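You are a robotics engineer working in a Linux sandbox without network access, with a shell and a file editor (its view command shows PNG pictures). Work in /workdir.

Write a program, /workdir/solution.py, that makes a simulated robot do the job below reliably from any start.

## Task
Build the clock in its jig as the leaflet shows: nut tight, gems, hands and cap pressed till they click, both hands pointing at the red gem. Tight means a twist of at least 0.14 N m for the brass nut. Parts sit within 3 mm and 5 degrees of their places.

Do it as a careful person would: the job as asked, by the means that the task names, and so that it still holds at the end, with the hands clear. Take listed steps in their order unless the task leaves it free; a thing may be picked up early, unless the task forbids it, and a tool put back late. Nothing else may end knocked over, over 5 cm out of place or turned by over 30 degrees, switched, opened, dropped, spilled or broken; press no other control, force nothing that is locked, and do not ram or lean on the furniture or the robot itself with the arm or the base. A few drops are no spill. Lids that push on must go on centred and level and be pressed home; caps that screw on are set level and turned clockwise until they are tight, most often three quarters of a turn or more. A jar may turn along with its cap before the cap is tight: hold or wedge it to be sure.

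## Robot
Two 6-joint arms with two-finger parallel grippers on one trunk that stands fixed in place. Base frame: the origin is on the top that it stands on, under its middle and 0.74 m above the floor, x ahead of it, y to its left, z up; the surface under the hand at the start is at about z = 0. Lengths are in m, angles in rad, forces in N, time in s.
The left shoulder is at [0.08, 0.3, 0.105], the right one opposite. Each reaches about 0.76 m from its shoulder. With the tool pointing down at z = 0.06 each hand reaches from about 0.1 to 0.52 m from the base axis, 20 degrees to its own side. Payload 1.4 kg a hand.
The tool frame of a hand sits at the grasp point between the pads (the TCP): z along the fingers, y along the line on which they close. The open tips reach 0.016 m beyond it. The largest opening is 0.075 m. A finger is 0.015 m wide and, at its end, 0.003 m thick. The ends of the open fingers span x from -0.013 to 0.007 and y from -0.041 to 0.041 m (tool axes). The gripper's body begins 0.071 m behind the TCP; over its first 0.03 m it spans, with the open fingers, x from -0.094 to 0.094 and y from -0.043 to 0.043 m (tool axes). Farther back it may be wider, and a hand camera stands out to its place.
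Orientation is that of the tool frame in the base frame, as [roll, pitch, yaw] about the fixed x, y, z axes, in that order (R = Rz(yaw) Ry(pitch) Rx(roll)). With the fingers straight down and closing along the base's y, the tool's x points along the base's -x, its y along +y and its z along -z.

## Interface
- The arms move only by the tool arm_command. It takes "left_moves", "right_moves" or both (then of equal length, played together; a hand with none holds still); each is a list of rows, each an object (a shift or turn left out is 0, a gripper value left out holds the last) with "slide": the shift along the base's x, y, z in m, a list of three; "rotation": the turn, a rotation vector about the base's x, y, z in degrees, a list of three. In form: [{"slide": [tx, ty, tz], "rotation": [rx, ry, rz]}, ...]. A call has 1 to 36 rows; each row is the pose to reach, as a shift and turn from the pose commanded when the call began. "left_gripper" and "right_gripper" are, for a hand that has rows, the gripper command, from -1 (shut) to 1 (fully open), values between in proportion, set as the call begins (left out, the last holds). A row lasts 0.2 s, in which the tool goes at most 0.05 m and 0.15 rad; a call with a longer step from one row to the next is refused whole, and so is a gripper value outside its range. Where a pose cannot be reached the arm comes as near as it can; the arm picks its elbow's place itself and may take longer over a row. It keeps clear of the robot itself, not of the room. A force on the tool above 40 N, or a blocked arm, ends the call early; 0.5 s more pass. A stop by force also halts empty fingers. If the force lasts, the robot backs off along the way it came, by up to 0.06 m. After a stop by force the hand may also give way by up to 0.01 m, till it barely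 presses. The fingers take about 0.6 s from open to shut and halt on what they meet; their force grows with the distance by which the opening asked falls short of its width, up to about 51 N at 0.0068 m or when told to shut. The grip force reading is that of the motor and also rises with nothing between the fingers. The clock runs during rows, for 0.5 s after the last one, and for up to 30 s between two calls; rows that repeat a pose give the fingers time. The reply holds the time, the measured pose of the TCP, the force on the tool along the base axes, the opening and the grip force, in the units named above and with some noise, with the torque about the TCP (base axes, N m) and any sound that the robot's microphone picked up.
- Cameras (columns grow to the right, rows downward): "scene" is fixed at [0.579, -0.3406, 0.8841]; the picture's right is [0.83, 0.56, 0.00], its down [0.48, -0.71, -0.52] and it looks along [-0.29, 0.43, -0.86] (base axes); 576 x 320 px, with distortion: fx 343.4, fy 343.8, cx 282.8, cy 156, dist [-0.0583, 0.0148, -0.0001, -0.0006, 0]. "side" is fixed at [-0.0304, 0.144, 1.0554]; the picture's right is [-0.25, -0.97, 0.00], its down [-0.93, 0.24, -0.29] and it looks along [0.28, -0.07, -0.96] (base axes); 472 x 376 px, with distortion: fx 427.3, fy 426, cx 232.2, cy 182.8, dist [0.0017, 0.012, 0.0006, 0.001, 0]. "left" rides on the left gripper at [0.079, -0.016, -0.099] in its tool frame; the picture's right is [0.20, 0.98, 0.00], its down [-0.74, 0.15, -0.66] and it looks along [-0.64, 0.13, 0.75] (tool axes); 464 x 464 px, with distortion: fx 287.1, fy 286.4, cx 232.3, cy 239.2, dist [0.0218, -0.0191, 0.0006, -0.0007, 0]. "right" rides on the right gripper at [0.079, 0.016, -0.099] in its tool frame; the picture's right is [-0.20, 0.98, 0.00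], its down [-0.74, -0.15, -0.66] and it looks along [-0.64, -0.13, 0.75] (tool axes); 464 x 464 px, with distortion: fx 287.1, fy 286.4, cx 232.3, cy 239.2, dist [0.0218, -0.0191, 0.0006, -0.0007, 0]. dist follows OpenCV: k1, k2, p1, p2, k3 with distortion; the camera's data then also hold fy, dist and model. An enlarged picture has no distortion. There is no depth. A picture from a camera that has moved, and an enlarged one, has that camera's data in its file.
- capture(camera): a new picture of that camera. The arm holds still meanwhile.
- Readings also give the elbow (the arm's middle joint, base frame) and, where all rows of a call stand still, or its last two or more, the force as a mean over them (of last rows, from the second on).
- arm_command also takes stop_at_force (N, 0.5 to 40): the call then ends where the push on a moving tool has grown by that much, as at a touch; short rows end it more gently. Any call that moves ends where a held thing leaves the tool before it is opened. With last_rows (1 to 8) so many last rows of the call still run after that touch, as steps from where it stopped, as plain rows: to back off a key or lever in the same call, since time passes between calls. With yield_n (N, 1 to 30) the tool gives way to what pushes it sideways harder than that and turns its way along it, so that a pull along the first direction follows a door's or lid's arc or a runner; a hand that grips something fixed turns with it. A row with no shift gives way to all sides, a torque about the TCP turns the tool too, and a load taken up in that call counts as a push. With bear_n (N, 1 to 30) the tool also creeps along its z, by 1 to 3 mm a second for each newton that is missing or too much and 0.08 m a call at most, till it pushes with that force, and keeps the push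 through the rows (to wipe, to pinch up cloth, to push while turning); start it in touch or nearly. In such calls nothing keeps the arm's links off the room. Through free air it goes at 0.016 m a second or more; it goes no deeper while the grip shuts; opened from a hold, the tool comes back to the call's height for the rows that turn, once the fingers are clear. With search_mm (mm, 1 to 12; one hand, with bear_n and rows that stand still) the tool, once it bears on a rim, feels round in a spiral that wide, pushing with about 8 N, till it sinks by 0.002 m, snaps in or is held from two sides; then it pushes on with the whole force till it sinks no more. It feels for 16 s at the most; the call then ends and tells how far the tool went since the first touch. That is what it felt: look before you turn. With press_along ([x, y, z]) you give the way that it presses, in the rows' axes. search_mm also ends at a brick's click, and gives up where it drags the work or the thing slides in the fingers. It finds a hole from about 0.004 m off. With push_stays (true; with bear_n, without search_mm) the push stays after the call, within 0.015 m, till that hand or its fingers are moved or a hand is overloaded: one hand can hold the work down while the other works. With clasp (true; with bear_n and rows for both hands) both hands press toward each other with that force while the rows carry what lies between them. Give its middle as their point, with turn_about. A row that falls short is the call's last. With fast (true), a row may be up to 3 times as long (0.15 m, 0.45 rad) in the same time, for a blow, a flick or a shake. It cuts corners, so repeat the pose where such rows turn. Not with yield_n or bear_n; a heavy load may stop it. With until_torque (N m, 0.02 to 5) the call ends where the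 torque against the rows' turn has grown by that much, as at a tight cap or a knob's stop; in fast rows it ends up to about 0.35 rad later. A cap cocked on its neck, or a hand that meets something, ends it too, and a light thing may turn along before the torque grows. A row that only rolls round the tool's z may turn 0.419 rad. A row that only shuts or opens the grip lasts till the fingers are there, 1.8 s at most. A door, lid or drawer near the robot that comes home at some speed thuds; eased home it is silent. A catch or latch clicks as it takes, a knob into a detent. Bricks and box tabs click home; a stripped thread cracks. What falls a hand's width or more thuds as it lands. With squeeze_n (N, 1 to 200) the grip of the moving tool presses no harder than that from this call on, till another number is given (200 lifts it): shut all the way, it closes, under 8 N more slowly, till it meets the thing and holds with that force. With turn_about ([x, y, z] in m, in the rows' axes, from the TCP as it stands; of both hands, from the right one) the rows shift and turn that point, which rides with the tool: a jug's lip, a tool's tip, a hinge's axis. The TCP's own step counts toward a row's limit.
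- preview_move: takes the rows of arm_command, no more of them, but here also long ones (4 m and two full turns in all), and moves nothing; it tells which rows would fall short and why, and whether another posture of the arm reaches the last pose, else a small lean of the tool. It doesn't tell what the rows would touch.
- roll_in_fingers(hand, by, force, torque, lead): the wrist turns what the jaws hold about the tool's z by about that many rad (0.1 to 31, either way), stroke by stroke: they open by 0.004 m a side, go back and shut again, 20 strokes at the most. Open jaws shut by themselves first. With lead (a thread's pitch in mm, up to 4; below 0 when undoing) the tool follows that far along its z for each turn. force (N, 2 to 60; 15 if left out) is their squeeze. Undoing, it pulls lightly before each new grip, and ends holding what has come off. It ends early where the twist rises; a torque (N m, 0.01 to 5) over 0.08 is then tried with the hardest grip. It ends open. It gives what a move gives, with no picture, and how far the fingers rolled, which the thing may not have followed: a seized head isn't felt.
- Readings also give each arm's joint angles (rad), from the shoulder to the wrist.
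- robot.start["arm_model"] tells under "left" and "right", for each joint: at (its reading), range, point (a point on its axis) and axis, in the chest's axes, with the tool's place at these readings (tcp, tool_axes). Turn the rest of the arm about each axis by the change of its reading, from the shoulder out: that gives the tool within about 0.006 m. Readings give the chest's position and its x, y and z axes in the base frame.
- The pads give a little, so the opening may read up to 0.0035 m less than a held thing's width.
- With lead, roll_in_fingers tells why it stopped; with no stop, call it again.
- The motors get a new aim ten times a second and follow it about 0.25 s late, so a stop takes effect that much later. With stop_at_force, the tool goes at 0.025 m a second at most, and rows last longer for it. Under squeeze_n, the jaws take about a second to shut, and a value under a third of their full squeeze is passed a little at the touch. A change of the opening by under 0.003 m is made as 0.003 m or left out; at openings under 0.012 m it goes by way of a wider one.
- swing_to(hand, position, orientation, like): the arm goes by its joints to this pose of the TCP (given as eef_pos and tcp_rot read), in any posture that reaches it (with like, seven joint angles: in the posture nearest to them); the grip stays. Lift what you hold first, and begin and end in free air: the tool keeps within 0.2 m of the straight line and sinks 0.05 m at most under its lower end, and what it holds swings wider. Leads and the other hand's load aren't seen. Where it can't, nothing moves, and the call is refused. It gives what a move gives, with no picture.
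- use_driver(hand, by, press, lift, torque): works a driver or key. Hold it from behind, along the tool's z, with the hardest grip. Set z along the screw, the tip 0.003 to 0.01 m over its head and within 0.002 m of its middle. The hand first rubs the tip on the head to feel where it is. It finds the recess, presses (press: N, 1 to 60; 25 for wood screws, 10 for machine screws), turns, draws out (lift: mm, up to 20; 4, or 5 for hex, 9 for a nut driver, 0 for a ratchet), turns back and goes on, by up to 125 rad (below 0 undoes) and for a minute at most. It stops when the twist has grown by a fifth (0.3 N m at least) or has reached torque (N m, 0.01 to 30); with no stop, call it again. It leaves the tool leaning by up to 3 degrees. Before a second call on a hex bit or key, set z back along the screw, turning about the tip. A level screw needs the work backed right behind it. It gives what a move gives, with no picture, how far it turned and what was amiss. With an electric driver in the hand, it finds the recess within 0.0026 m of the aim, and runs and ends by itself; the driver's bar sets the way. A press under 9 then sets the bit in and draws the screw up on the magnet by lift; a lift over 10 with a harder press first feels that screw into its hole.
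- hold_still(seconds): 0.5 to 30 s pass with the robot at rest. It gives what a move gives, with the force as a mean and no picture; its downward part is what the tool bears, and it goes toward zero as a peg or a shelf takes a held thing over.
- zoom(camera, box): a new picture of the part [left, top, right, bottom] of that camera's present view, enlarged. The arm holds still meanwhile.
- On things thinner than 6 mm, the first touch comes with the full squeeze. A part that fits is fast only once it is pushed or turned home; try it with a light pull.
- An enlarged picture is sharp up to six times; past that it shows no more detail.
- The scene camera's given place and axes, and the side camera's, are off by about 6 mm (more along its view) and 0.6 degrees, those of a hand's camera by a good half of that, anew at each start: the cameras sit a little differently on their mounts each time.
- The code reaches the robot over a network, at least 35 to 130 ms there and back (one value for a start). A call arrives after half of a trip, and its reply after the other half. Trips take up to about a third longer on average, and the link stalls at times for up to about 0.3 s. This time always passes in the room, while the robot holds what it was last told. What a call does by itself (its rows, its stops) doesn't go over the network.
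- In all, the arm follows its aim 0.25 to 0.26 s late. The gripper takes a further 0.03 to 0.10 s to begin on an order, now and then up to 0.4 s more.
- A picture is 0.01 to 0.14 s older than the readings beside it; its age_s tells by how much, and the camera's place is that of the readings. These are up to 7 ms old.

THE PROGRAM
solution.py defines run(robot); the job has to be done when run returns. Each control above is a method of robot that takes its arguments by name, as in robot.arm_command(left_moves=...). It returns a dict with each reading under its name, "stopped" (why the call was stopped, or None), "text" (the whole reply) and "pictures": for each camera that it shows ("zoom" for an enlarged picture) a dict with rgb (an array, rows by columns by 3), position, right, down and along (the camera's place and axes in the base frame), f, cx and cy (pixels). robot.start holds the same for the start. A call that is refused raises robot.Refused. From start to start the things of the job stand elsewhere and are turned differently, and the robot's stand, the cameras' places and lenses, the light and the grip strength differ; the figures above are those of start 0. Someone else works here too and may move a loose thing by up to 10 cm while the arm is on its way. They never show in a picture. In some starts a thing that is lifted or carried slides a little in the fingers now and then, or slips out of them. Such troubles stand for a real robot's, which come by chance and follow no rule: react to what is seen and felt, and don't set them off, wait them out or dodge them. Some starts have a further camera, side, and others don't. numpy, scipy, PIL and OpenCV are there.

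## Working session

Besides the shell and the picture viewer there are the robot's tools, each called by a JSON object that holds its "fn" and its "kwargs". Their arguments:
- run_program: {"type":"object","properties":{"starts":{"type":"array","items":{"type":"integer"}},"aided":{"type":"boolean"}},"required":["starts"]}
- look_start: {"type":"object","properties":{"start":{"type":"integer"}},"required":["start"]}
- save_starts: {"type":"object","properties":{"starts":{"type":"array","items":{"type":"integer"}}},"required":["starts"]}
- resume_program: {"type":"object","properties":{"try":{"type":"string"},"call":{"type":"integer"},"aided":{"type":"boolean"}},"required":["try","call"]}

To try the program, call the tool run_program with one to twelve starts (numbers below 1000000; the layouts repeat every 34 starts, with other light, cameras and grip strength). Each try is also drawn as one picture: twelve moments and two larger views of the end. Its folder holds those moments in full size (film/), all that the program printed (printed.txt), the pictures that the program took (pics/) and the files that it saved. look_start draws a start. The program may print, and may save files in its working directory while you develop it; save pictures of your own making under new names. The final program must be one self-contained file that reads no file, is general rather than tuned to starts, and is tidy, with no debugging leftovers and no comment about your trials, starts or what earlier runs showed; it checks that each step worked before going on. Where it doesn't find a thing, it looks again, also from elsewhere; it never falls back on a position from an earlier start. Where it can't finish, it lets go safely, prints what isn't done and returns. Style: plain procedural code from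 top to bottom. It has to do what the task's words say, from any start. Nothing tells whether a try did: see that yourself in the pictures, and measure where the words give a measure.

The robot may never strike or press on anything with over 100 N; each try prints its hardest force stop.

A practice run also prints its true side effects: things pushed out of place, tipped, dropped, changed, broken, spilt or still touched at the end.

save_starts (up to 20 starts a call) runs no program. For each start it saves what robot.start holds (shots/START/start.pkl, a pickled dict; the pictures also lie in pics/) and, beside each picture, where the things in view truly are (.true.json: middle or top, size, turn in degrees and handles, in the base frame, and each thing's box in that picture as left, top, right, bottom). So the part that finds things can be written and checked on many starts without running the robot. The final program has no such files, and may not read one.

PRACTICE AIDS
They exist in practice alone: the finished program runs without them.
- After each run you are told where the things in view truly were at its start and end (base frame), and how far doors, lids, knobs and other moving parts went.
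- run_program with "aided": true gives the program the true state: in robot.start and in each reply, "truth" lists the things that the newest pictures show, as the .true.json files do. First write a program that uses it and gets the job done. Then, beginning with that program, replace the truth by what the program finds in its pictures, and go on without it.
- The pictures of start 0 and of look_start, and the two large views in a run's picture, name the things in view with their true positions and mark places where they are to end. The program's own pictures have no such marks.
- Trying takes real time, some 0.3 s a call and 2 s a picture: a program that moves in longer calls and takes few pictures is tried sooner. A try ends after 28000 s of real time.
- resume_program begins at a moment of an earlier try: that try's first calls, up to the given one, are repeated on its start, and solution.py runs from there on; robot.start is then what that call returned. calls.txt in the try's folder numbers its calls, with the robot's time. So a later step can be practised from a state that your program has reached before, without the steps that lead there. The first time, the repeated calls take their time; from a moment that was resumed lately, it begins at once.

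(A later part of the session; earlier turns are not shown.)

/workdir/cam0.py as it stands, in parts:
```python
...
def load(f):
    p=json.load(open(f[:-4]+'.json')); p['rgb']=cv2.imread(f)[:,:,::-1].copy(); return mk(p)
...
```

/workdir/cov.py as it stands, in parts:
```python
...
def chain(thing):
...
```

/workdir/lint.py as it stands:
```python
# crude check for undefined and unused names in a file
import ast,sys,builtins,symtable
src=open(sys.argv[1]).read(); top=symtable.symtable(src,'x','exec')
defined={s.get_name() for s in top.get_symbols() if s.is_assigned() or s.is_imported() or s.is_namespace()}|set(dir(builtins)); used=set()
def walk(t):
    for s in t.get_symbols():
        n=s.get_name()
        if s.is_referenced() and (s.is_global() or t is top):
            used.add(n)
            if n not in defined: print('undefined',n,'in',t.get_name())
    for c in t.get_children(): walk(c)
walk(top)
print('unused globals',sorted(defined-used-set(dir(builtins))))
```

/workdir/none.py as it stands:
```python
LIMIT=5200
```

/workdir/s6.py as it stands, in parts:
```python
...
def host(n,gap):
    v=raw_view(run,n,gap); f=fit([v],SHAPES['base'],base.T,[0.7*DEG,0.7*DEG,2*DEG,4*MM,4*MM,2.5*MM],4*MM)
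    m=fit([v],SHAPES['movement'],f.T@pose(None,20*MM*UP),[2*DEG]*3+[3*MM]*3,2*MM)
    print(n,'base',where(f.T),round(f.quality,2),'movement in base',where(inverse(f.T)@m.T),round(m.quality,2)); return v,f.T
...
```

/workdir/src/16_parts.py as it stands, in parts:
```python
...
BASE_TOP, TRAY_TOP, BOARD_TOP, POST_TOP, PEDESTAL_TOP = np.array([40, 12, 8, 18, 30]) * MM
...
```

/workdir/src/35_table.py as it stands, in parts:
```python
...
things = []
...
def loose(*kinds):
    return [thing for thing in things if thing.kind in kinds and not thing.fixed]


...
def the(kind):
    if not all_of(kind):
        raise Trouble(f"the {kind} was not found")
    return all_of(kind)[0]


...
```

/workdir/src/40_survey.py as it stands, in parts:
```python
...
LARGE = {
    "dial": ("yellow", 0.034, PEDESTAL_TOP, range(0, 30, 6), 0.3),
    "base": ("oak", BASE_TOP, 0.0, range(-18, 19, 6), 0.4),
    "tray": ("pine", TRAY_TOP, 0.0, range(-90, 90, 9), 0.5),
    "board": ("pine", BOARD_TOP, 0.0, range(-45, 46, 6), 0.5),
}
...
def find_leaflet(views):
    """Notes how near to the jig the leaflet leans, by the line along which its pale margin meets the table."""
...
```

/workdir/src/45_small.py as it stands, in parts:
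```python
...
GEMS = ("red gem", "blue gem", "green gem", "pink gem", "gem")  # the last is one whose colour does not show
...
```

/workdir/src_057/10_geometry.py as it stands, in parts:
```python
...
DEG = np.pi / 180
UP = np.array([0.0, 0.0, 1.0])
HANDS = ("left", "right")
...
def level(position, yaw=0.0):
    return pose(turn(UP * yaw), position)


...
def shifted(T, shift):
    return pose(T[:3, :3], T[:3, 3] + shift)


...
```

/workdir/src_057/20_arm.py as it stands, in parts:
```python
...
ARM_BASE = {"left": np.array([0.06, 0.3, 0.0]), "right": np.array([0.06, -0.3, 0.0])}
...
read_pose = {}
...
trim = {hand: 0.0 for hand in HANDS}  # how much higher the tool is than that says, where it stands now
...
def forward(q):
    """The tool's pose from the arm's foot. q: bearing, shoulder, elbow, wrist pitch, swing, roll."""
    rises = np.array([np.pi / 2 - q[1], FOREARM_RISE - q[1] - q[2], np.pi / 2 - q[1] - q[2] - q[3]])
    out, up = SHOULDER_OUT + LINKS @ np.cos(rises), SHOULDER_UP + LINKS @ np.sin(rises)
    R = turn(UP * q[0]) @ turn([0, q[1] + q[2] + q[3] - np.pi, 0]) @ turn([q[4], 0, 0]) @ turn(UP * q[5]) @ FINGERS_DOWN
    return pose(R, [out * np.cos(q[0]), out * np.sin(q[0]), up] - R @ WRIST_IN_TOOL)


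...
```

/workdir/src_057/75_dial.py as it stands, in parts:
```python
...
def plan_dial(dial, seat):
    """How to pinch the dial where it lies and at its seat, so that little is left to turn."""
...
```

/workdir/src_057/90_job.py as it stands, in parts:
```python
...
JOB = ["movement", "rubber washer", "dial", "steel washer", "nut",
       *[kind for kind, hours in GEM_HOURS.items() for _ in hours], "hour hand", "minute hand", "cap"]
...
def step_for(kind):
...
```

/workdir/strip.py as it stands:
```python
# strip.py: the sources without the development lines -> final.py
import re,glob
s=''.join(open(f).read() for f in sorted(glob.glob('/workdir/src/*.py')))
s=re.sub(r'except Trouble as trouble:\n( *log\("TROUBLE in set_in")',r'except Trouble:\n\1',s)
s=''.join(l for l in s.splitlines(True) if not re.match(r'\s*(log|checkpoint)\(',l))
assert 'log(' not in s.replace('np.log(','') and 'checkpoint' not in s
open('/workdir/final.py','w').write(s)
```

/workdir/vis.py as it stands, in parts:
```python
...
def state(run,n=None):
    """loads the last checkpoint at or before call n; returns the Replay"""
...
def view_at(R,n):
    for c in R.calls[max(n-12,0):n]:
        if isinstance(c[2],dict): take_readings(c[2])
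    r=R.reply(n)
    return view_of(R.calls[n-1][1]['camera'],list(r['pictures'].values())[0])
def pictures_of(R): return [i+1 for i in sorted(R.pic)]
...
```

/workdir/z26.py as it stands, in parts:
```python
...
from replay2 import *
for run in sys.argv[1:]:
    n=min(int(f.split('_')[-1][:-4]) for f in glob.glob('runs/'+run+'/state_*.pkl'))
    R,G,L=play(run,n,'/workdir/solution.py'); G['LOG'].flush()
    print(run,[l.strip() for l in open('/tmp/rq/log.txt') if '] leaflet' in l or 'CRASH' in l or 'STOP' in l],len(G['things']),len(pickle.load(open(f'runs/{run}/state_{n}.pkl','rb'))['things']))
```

```bash
cd /workdir && python3 - <<'E'
s=open('cov.py').read()
head=s[:s.index('runs={')]
open('cov2.py','w').write(head+'''
for run in sys.argv[1:]:
  for leaf in (0,1):
    first=min(int(f.split('_')[-1][:-4]) for f in glob.glob(f'runs/{run}/state_*.pkl')); R=state(run,first)
    if leaf:
        views=[view_at(R,k) for k in pictures_of(R) if k<=first]; small=[t for t in things if t.kind not in LARGE]
        things[:]=[t for t in things if t.kind in LARGE]; find_leaflet(views); things.extend(small)
    for h in HANDS: read_pose[h]=shifted(forward(np.array([(90 if h=='left' else -90)*DEG,.15,1.45,1.35,0,0])),ARM_BASE[h]); trim[h]=0
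    res=[]
    for item in JOB:
        if item=='dial':
            seat=the('base').T@level(BASE_TOP*UP); p=plan_dial(the('dial'),seat); res.append(str(np.round(np.r_[p[0],p[1],p[2]]/DEG).astype(int))); the('dial').T=seat; continue
        c=loose(item) or (item in GEMS and loose('gem'))
        if not c: res.append('miss'); continue
        t=c[0]; steps,total=chain(t); res.append('+'*(len(steps)-1)+steps[-1])
        t.T=step_for(item).host.T@step_for(item).seats[0]; t.kind=item; t.fixed=True
    print(run,leaf,' '.join(res),flush=True)
''')
E
export OMP_NUM_THREADS=1 OPENBLAS_NUM_THREADS=1; time (python3 cov2.py 056_start179 056_start178 > /tmp/o1 & python3 cov2.py 057_start181 057_start184; wait; cat /tmp/o1)
```

```text
057_start181 0 l0.6 l0.5 [50 80 16 80 10] l0.9 +l0.1 l0.2 r0.5 l0.3 l0.6 r0.3 r0.3 l0.6 ++l1.0 r0.4 r0.4 l0.2 l0.1 +l0.2 +l0.2 +l0.2
057_start181 1 l0.6 l0.5 [50 80 16 80 10] l0.9 +l0.1 l0.2 r0.5 l0.3 l0.6 r0.3 r0.3 l0.6 ++l1.0 r0.4 r0.4 l0.2 l0.1 +l0.2 +l0.2 +l0.2
057_start184 0 miss l0.4 [ 40 140  16  85  13] l0.9 l1.6 l0.6 r0.2 l0.2 ++++++LOOP r0.4 l0.1 l0.0 l0.0 r0.2 +l0.2 l0.0 ++++++LOOP +l0.0 +l0.0 +l0.1
057_start184 1 miss l0.4 [ 40 140  16  85  13] l0.9 l1.6 l0.6 r0.2 l0.2 ++++++LOOP r0.4 l0.1 l0.0 l0.0 r0.2 +l0.2 l0.0 ++++++LOOP +l0.0 +l0.0 +l0.1
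056_start179 0 l0.2 l1.1 [ 40 100  16  90   8] r1.6 +l0.2 l0.2 r0.2 ++l0.3 +l0.4 r0.2 r0.2 l1.0 l0.1 l0.2 r0.2 l1.4 l0.2 +l0.4 +l0.4 +++l0.5
056_start179 1 l0.2 l1.1 [ 40 100  16  90   8] r1.6 +l0.2 l0.3 r0.2 NONE +l0.4 r0.2 r0.2 l1.0 l0.1 l0.2 r0.2 l1.4 l0.2 +l0.4 +l0.4 +++l0.5
056_start178 0 l0.1 l-0.2 [70 95 16 95  8] l-0.2 l0.1 l0.0 l0.0 l0.0 NONE l0.1 l0.0 l0.4 l0.3 l0.0 l0.0 l0.1 l0.0 l0.1 l0.6 l1.1
056_start178 1 l0.1 l-0.2 [70 95 16 95  8] l-0.2 l0.1 l0.0 l0.0 l0.0 NONE l0.1 l0.0 l0.4 l0.3 l0.0 l0.0 l0.1 l0.0 l0.1 l0.6 l1.1
real	1m13.712s
user	2m4.961s
sys	0m1.059s
```

```bash
cd /workdir && ls && cat cov2.py && cat mk.sh
```

```text
__pycache__
a1.py
a2.py
a3.py
a4.py
a5.py
a6.py
a7.py
a8.py
b1.py
b2.py
b3.py
b4.py
b5.py
b6.py
b7.py
b8.py
b9.py
blob.py
c1.py
c2.py
c3.py
c4.py
c5.py
c6.py
c7.py
c8.py
cam0.py
cl
cov.py
cov2.py
d.pkl
d1.py
d2.py
dev.py
e.py
e1.py
e2.py
e3.py
e4.py
e5.py
e6.py
e7.py
e8.py
e9.py
ed.py
exp.py
exp1.py
exp2.py
f1.py
f2.py
f3.py
f4.py
f5.py
f6.py
f7.py
final.py
final_049.py
g1.py
g2.py
g3.py
g4.py
g5.py
g6.py
guard.py
h1.py
h2.py
i1.py
i10.py
i2.py
i3.py
i4.py
i5.py
i6.py
i7.py
i8.py
i9.py
ids.pkl
j1.py
j2.py
k1.py
k2.py
k3.py
k4.py
k5.py
k6.py
k7.py
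k8.py
leaf.pkl
lf.sh
lg.sh
lib0.py
lint.py
log.txt
m1.py
m2.py
meas.py
meas2.py
meta.pkl
mk.sh
mont.py
none.py
p1.py
p2.py
p3.py
p4.py
p5.py
p6.py
pc.py
pics
plot.py
pm.py
q1.py
q2.pkl
q2.py
q3.py
q4.npy
q4.py
q5.py
q6.py
q7.py
q8.py
r1.pkl
r1.py
r2.py
r3.py
raw.py
replay.py
replay2.py
res.py
res1.pkl
res2.pkl
res3.pkl
res4.pkl
runs
s1.py
s2.py
s3.py
s4.py
s5.pkl
s5.py
s6.py
s7.py
s8.py
sc.npy
sc.py
sc2.npy
sc2.py
shapefit.py
shots
solution.py
src
src_031
src_033
src_034
src_035
src_040
src_042
src_045
src_046
src_049
src_056
src_057
src_old
src_pre038
start0
stats.pkl
strip.py
t1.py
t2.py
t3.py
t4.py
t5.py
t6.py
t7.py
tab.py
tab2.py
u1.py
u2.py
u3.py
u4.py
u5.py
u6.py
u7.py
v
vis.py
w1.py
w2.py
w3.py
w4.py
w5.py
w6.py
w7.py
x1.py
x10.py
x2.py
x3.py
x4.py
x5.py
x6.py
x7.py
x8.py
x9.py
y1.py
y2.py
y3.py
y4.py
y5.py
z1.py
z10.py
z11.py
z12.py
z13.py
z14.py
z15.py
z16.py
z17.py
z18.py
z19.py
z2.py
z20.py
z21.py
z22.py
z23.py
z24.py
z25.py
z26.py
z27.py
z3.py
z4.py
z5.py
z6.py
z7.py
z8.py
z9.py
# offline planner coverage: cov.py [layouts]  (true places, ideal arm)
from vis import *
import itertools
NAMES={'clock movement':'movement','brass nut':'nut','centre cap':'cap'}
import vis; vis.is_allowed=lambda hand,T: np.linalg.norm(from_foot(T))>.16
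def chain(thing):
    out=[]
    for i in range(6):
        p=plan(thing,step_for(thing.kind if thing.kind!='gem' else 'red gem'))
        if p is None: return out+['NONE'],9
        if p.direct: return out+['%s%.1f'%(p.hand[0],p.total)],p.total
        w=way_to_lay(p.hand,thing.kind,p.inside,free_spots(thing),room_around(all_but(thing)),.02); T=w.T@p.inside; thing.laid+=1
        if thing.kind=='gem': thing.kind='red gem'
        rest=min(SMALL[thing.kind],key=lambda a:abs(a*DEG-tilt_of(T)))
        out.append('%s%s%.1f>%d%s'%(p.hand[0],'R'*p.rough,p.cost,round(tilt_of(T)/DEG),'T' if placed(T,waist(thing.kind))[2]<.0125 and thing.kind in TUMBLING else ''))
        if rest==0: T=by_waist(thing.kind,turn_onto(T[:3,2],UP)@T[:3,:3],placed(T,waist(thing.kind)))
        thing.T=T
    return out+['LOOP'],9

for run in sys.argv[1:]:
  for leaf in (0,1):
    first=min(int(f.split('_')[-1][:-4]) for f in glob.glob(f'runs/{run}/state_*.pkl')); R=state(run,first)
    if leaf:
        views=[view_at(R,k) for k in pictures_of(R) if k<=first]; small=[t for t in things if t.kind not in LARGE]
        things[:]=[t for t in things if t.kind in LARGE]; find_leaflet(views); things.extend(small)
    for h in HANDS: read_pose[h]=shifted(forward(np.array([(90 if h=='left' else -90)*DEG,.15,1.45,1.35,0,0])),ARM_BASE[h]); trim[h]=0
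    res=[]
    for item in JOB:
        if item=='dial':
            seat=the('base').T@level(BASE_TOP*UP); p=plan_dial(the('dial'),seat); res.append(str(np.round(np.r_[p[0],p[1],p[2]]/DEG).astype(int))); the('dial').T=seat; continue
        c=loose(item) or (item in GEMS and loose('gem'))
        if not c: res.append('miss'); continue
        t=c[0]; steps,total=chain(t); res.append('+'*(len(steps)-1)+steps[-1])
        t.T=step_for(item).host.T@step_for(item).seats[0]; t.kind=item; t.fixed=True
    print(run,leaf,' '.join(res),flush=True)
#!/bin/bash
# mk.sh [experiment]: concatenates the sources into solution.py
cd /workdir
if [ -n "$1" ]; then cat src/*.py dev.py "$@" > solution.py; else cat src/*.py > solution.py; fi
python3 -m py_compile solution.py
```

```bash
cd /workdir && ./mk.sh none.py && cat > cov3.py <<'EOF'
import sys; sys.argv=sys.argv[:1]
from cov2 import *
import pickle
run='056_start179'
first=min(int(f.split('_')[-1][:-4]) for f in glob.glob(f'runs/{run}/state_*.pkl')); R=state(run,first)
things[:]=pickle.load(open('/tmp/things_056_start179.pkl','rb'))
print([(t.kind,np.round(t.T[:2,3],3).tolist()) for t in things])
for h in HANDS: read_pose[h]=shifted(forward(np.array([(90 if h=='left' else -90)*DEG,.15,1.45,1.35,0,0])),ARM_BASE[h]); trim[h]=0
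res=[]
for item in JOB:
    if item=='dial':
        seat=the('base').T@level(BASE_TOP*UP); p=plan_dial(the('dial'),seat); res.append(str(np.round(np.r_[p[0],p[1],p[2]]/DEG).astype(int))); the('dial').T=seat; continue
    c=loose(item) or (item in GEMS and loose('gem'))
    if not c: res.append('miss'); continue
    t=c[0]; steps,total=chain(t); res.append('+'*(len(steps)-1)+steps[-1])
    t.T=step_for(item).host.T@step_for(item).seats[0]; t.kind=item; t.fixed=True
print(run,' '.join(res),flush=True)
EOF
time timeout 200 python3 cov3.py; python3 strip.py && cp final.py solution.py && python3 lint.py solution.py; wc solution.py
```

```text
[('base', [0.349, 0.113]), ('dial', [0.329, 0.386]), ('tray', [0.291, -0.12]), ('board', [0.448, -0.195]), ('leaflet', [0.472, 0.211]), ('rubber washer', [0.408, -0.114]), ('pink gem', [0.251, -0.096]), ('green gem', [0.168, -0.172]), ('pink gem', [0.33, -0.142]), ('green gem', [0.34, -0.03]), ('hour hand', [0.462, -0.105]), ('steel washer', [0.412, -0.164]), ('cap', [0.393, -0.298]), ('minute hand', [0.476, -0.202]), ('movement', [0.153, 0.122]), ('pink gem', [0.208, -0.228]), ('blue gem', [0.331, -0.101]), ('green gem', [0.191, -0.097]), ('green gem', [0.152, -0.097]), ('blue gem', [0.286, -0.242]), ('red gem', [0.153, -0.053]), ('pink gem', [0.211, -0.009]), ('blue gem', [0.138, 0.002]), ('nut', [0.416, -0.214])]
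056_start179 l0.2 l1.1 [ 40 100  16  90   8] r1.6 +l0.2 l0.3 r0.2 r0.6 l0.5 r0.2 r0.2 l1.0 l0.1 l0.2 r0.2 l1.4 l0.2 +l0.4 +l0.4 +++l0.5
unused globals ['_', 'run']
  2465  16073 118540 solution.py
real	0m17.645s
user	0m16.746s
sys	0m0.269s
```

{"fn": "run_program", "kwargs": {"starts": [186,187,188,189]}}

```text
start 186: the program ran to its end; ended at 2083 s after 1059 calls; force stops 0; side effects: none; picture: runs/058_start186/film.png
truly, at the start (base frame, m): clock movement middle [0.178, 0.168, 0.027], turned 27.0 degrees; rubber washer middle [0.422, 0.015, 0.02], turned -90.0 degrees; clock dial middle [0.34, 0.478, 0.032], turned -116.0 degrees; steel washer middle [0.422, -0.035, 0.019], turned -90.0 degrees; brass nut middle [0.422, -0.085, 0.022], turned -90.0 degrees; hour hand middle [0.482, 0.002, 0.022], turned 180.0 degrees; minute hand middle [0.482, -0.108, 0.022], turned -180.0 degrees; centre cap middle [0.385, -0.213, 0.006], turned -88.0 degrees; green gem middle [0.292, -0.035, 0.017], turned -90.0 degrees; pink gem middle [0.332, -0.075, 0.017], turned -90.0 degrees; blue gem middle [0.227, 0.073, 0.008], turned 82.0 degrees; green gem middle [0.186, -0.149, 0.008], turned 107.0 degrees; pink gem middle [0.243, -0.2, 0.008], turned -24.0 degrees; blue gem middle [0.332, -0.035, 0.017], turned -90.0 degrees; green gem middle [0.087, -0.004, 0.009], turned 113.0 degrees; pink gem middle [0.239, 0.057, 0.008], turned 171.0 degrees
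truly, at the end (base frame, m): clock movement middle [0.332, 0.18, 0.047], turned -90.0 degrees; rubber washer middle [0.338, 0.179, 0.038], turned -89.0 degrees; clock dial middle [0.338, 0.179, 0.042], turned -89.0 degrees; steel washer middle [0.338, 0.181, 0.045], turned -74.0 degrees; brass nut middle [0.338, 0.18, 0.05], turned -83.0 degrees; hour hand middle [0.355, 0.18, 0.058], turned -89.0 degrees; minute hand middle [0.365, 0.181, 0.066], turned -89.0 degrees; centre cap middle [0.338, 0.18, 0.076], turned 0.0 degrees; green gem middle [0.271, 0.216, 0.049], turned -156.0 degrees; pink gem middle [0.377, 0.114, 0.049], turned -72.0 degrees; blue gem middle [0.262, 0.178, 0.049], turned 71.0 degrees; green gem middle [0.404, 0.142, 0.049], turned -98.0 degrees; pink gem middle [0.273, 0.14, 0.049], turned 39.0 degrees; blue gem middle [0.337, 0.255, 0.049], turned -146.0 degrees; green gem middle [0.301, 0.113, 0.049], turned 131.0 degrees; pink gem middle [0.403, 0.218, 0.049], turned 89.0 degrees
red gem: the red gem does not find its way in
The clock is built.

start 187: the program ran to its end; ended at 1506 s after 588 calls; force stops 0; side effects: none; picture: runs/058_start187/film.png
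truly, at the start (base frame, m): clock movement middle [0.196, 0.402, 0.027], turned 128.0 degrees; rubber washer middle [0.422, 0.165, 0.02], turned -90.0 degrees; clock dial middle [0.344, 0.59, 0.032], turned -118.0 degrees; steel washer middle [0.422, 0.115, 0.019], turned -90.0 degrees; brass nut middle [0.422, 0.065, 0.022], turned -90.0 degrees; hour hand middle [0.482, 0.152, 0.022], turned 180.0 degrees; minute hand middle [0.482, 0.042, 0.022], turned -180.0 degrees; centre cap middle [0.37, 0.015, 0.006], turned 105.0 degrees; green gem middle [0.292, 0.115, 0.017], turned -90.0 degrees; pink gem middle [0.332, 0.075, 0.017], turned -90.0 degrees; blue gem middle [0.206, 0.24, 0.008], turned -57.0 degrees; green gem middle [0.186, 0.005, 0.008], turned 3.0 degrees; pink gem middle [0.121, 0.183, 0.008], turned 102.0 degrees; blue gem middle [0.332, 0.115, 0.017], turned -90.0 degrees; green gem middle [0.111, 0.091, 0.009], turned 77.0 degrees; pink gem middle [0.178, 0.121, 0.009], turned -36.0 degrees
truly, at the end (base frame, m): clock movement middle [0.331, 0.329, 0.047], turned -90.0 degrees; rubber washer middle [0.337, 0.329, 0.038], turned -53.0 degrees; clock dial middle [0.337, 0.328, 0.042], turned -89.0 degrees; steel washer middle [0.338, 0.329, 0.045], turned -107.0 degrees; brass nut middle [0.337, 0.329, 0.056], turned -99.0 degrees; hour hand middle [0.482, 0.153, 0.022], turned 180.0 degrees; minute hand middle [0.481, 0.043, 0.022], turned 180.0 degrees; centre cap middle [0.37, 0.015, 0.006], turned 105.0 degrees; green gem middle [0.292, 0.115, 0.017], turned -90.0 degrees; pink gem middle [0.332, 0.075, 0.017], turned -90.0 degrees; blue gem middle [0.206, 0.24, 0.008], turned -57.0 degrees; green gem middle [0.186, 0.005, 0.008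], turned 3.0 degrees; pink gem middle [0.121, 0.183, 0.008], turned 102.0 degrees; blue gem middle [0.332, 0.115, 0.017], turned -90.0 degrees; green gem middle [0.111, 0.091, 0.009], turned 77.0 degrees; pink gem middle [0.178, 0.121, 0.009], turned -36.0 degrees
nut: something is in the way of the left hand
Stopped: no nut was found.
Not done: nut, red gem, blue gem, blue gem, blue gem, green gem, green gem, green gem, green gem, pink gem, pink gem, pink gem, pink gem, hour hand, minute hand, cap

start 188: the program ran to its end; ended at 1870 s after 1021 calls; force stops 0; side effects: none; picture: runs/058_start188/film.png
truly, at the start (base frame, m): clock movement middle [0.146, 0.101, 0.027], turned 38.0 degrees; rubber washer middle [0.391, -0.015, 0.02], turned -88.0 degrees; clock dial middle [0.343, 0.417, 0.032], turned -57.0 degrees; steel washer middle [0.393, -0.065, 0.019], turned -88.0 degrees; brass nut middle [0.396, -0.115, 0.022], turned -88.0 degrees; hour hand middle [0.452, -0.025, 0.022], turned -178.0 degrees; minute hand middle [0.457, -0.135, 0.022], turned -178.0 degrees; centre cap middle [0.398, -0.165, 0.024], turned -88.0 degrees; green gem middle [0.11, -0.002, 0.008], turned -48.0 degrees; pink gem middle [0.332, -0.125, 0.017], turned -90.0 degrees; blue gem middle [0.196, -0.012, 0.008], turned 53.0 degrees; green gem middle [0.126, -0.122, 0.008], turned -82.0 degrees; pink gem middle [0.161, -0.162, 0.009], turned 128.0 degrees; blue gem middle [0.332, -0.085, 0.017], turned -90.0 degrees; green gem middle [0.14, -0.055, 0.009], turned -171.0 degrees; pink gem middle [0.315, -0.009, 0.009], turned -67.0 degrees
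truly, at the end (base frame, m): clock movement middle [0.331, 0.13, 0.047], turned -89.0 degrees; rubber washer middle [0.337, 0.129, 0.038], turned -175.0 degrees; clock dial middle [0.337, 0.13, 0.042], turned -90.0 degrees; steel washer middle [0.337, 0.13, 0.045], turned -82.0 degrees; brass nut middle [0.337, 0.13, 0.05], turned -72.0 degrees; hour hand middle [0.354, 0.13, 0.058], turned -89.0 degrees; minute hand middle [0.364, 0.13, 0.066], turned -89.0 degrees; centre cap middle [0.337, 0.13, 0.076], turned -31.0 degrees; green gem middle [0.299, 0.064, 0.049], turned -25.0 degrees; pink gem middle [0.375, 0.064, 0.049], turned -73.0 degrees; blue gem middle [0.337, 0.206, 0.049], turned 167.0 degrees; green gem middle [0.403, 0.092, 0.049], turned -24.0 degrees; pink gem middle [0.299, 0.196, 0.049], turned -75.0 degrees; blue gem middle [0.261, 0.13, 0.049], turned -176.0 degrees; green gem middle [0.271, 0.168, 0.049], turned -127.0 degrees; pink gem middle [0.403, 0.168, 0.049], turned -12.0 degrees
green gem: the green gem does not find its way in
green gem: the green gem has skidded off its seat
The clock is built.

start 189: the program ran to its end; ended at 1775 s after 918 calls; force stops 0; side effects: none; picture: runs/058_start189/film.png
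truly, at the start (base frame, m): clock movement middle [0.146, 0.217, 0.027], turned 163.0 degrees; rubber washer middle [0.422, -0.135, 0.02], turned -90.0 degrees; clock dial middle [0.399, 0.236, 0.032], turned -94.0 degrees; steel washer middle [0.422, -0.185, 0.019], turned -90.0 degrees; brass nut middle [0.422, -0.235, 0.022], turned -90.0 degrees; hour hand middle [0.482, -0.148, 0.022], turned 180.0 degrees; minute hand middle [0.482, -0.258, 0.022], turned -180.0 degrees; centre cap middle [0.414, -0.351, 0.006], turned -165.0 degrees; green gem middle [0.38, -0.163, 0.008], turned 6.0 degrees; pink gem middle [0.362, -0.268, 0.008], turned -142.0 degrees; blue gem middle [0.174, -0.051, 0.008], turned -168.0 degrees; green gem middle [0.292, -0.265, 0.017], turned -90.0 degrees; pink gem middle [0.172, -0.125, 0.009], turned 20.0 degrees; blue gem middle [0.332, -0.185, 0.017], turned -90.0 degrees; green gem middle [0.252, -0.225, 0.017], turned -90.0 degrees; pink gem middle [0.306, -0.098, 0.009], turned 60.0 degrees
truly, at the end (base frame, m): clock movement middle [0.331, 0.031, 0.047], turned -91.0 degrees; rubber washer middle [0.337, 0.031, 0.038], turned -57.0 degrees; clock dial middle [0.337, 0.031, 0.042], turned -91.0 degrees; steel washer middle [0.337, 0.031, 0.045], turned -123.0 degrees; brass nut middle [0.337, 0.031, 0.05], turned -83.0 degrees; hour hand middle [0.355, 0.03, 0.058], turned -91.0 degrees; minute hand middle [0.365, 0.03, 0.066], turned -91.0 degrees; centre cap middle [0.337, 0.031, 0.076], turned -115.0 degrees; green gem middle [0.376, 0.096, 0.049], turned 76.0 degrees; pink gem middle [0.403, 0.068, 0.049], turned -111.0 degrees; blue gem middle [0.339, 0.107, 0.049], turned -41.0 degrees; green gem middle [0.297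, -0.034, 0.049], turned -50.0 degrees; pink gem middle [0.27, -0.005, 0.049], turned 19.0 degrees; blue gem middle [0.261, 0.033, 0.049], turned 8.0 degrees; green gem middle [0.272, 0.071, 0.049], turned -156.0 degrees; pink gem middle [0.3, 0.098, 0.049], turned -176.0 degrees
red gem: stopped in row 12 (right hand): the held thing left the tool; the commanded pose is now the measured one
The clock is built.
```

```bash
cd /workdir && cp -r src src_058 && cp final.py final_058.py && cat runs/058_start187/printed.txt && grep -n -i "stop\|block\|short" runs/058_start187/calls.txt | cut -c1-200 | head -20; sed -n 1,3p runs/058_start187/calls.txt | cut -c1-300; cat pm.py; cat src/80_nut.py
```

```text
nut: something is in the way of the left hand
Stopped: no nut was found.
Not done: nut, red gem, blue gem, blue gem, blue gem, green gem, green gem, green gem, green gem, pink gem, pink gem, pink gem, pink gem, hour hand, minute hand, cap
1 1.2 s arm_command
2 2.3 s arm_command
3 5.3 s arm_command
# pm.py RUN from to [size] [cols] [filter]: montage of raw pictures of a run -> v/a.png
import sys,glob,os,cv2,numpy as np
run=sys.argv[1]; a,b=int(sys.argv[2]),int(sys.argv[3]); sz=int(sys.argv[4]) if len(sys.argv)>4 else 240; cols=int(sys.argv[5]) if len(sys.argv)>5 else 6
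flt=sys.argv[6] if len(sys.argv)>6 else ''
fs=sorted((int(os.path.basename(f).split('_')[0]),f) for f in glob.glob(f'runs/{run}/pics/*.png'))
fs=[(n,f) for n,f in fs if a<=n<=b and flt in os.path.basename(f)]
ims=[]
for n,f in fs:
    im=cv2.resize(cv2.imread(f),(sz,sz),interpolation=cv2.INTER_AREA); cv2.putText(im,os.path.basename(f)[:-4],(3,14),0,0.45,(0,255,255),1); ims.append(im)
M=np.zeros(((len(ims)+cols-1)//cols*sz,cols*sz,3),np.uint8)
for i,im in enumerate(ims): r,c=divmod(i,cols); M[r*sz:(r+1)*sz,c*sz:(c+1)*sz]=im
cv2.imwrite('v/a.png',M); print(len(ims),M.shape)


# ---------------------------------------------------------------- the nut

NUT_GAP, TIPS_OVER_DIAL = 0.036, 5.5 * MM
SNUG, TIGHT = 0.1, 0.21  # N m


def over_nut(angle, height=0.0):
    axis = placed(the("dial").T, [0, 0, 0.02 + TIPS_OVER_DIAL + height])
    return pose(hand_turn(bearing_of("left", axis) + angle * DEG), axis)


def wrist_angle():
    return wrap(yaw_of(inverse(over_nut(0)) @ tool("left"))) / -DEG


def twist_at(angle):
    """Turns the wrist on to this angle. Returns the torque that works against it once it is at rest."""
    follow("left", [over_nut(angle)])
    return -read_pose["left"][:3, 2] @ reading["left_wrist_torque"]


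def come_round_nut():
    """Takes the open fingers down round the nut. They feel for the dial's height, so as not to grip the washer as well."""
    reach_for("left", over_nut(0, 0.035))
    check_host("left", the("dial"))
    settle("left", over_nut(0, 0.022), 1.5 * MM, 4 * MM)
    follow("left", [over_nut(0)], 0.008)
    press("left", 3)
    log("felt dial", (over_nut(0, -TIPS_OVER_DIAL) - tool("left"))[:3, 3] / MM, reading["left_contact_force"])
    trim["left"] += np.clip((over_nut(0, -TIPS_OVER_DIAL) - tool("left"))[2, 3], -4 * MM, 4 * MM)
    rise("left", 0.012)


def wind_back():
    """Turns the open fingers back to where a stroke begins."""
    follow("left", [over_nut(a) for a in np.linspace(wrist_angle(), 105, 2 + int(abs(105 - wrist_angle()) / 20))], fast=True)
    settle("left", over_nut(105), 1.5 * MM, 1.2 * MM)


def grip_nut(squeeze):
    set_gap("left", 0.0, squeeze)
    log("nut grip", gap_of("left") / MM, (tool("left") - over_nut(0))[:3, 3] / MM)
    if not -4 * MM < gap_of("left") - width_of("nut") < 2 * MM:
        raise Trouble("the nut is not between the fingers")


def run_down():
    """Turns the nut on by one stroke of the wrist. Returns the degrees turned, and whether it has got snug."""
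    wind_back()
    grip_nut(20)
    reply = follow("left", [over_nut(a) for a in range(98, -106, -7)], until_torque=SNUG)
    turned = 105 - wrist_angle()
    log("nut turned", turned, reply["stopped"], reading["left_contact_force"], reading["left_wrist_torque"])
    set_gap("left", NUT_GAP)
    return turned, "torque" in str(reply["stopped"])


def draw_tight():
    """Turns the snug nut on in small steps with the hardest grip. Returns whether it has borne the full twist twice running."""
    wind_back()
    friction = max(np.mean([twist_at(angle) for angle in (98, 94, 90)]), 0.0)
    grip_nut(200)
    twists = [0.0]
    for angle in range(85, -106, -5):
        twists.append(twist_at(angle) - friction)
        if min(twists[-2:]) > TIGHT:
            break
    log("twists", friction, np.array(twists[1:]) * 100)
    set_gap("left", NUT_GAP)
    return min(twists[-2:]) > TIGHT


def tighten_nut():
    """Runs the nut down stroke by stroke, and draws it tight once it is snug."""
    total, in_place = 0.0, False
    set_gap("left", NUT_GAP)
    for _ in range(22):
        try:
            if not in_place:
                come_round_nut()
            turned, snug = run_down()
            total, in_place = total + turned, True
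            if snug and draw_tight() and total > 4 * 360:
                rise("left", 0.04)
                return
        except Trouble as trouble:
            print(f"nut: {trouble}")
            log("TROUBLE", "nut", trouble)
            set_gap("left", NUT_GAP)
            rise("left", 0.035)
            in_place = False
    raise Trouble("the nut does not get tight")
```

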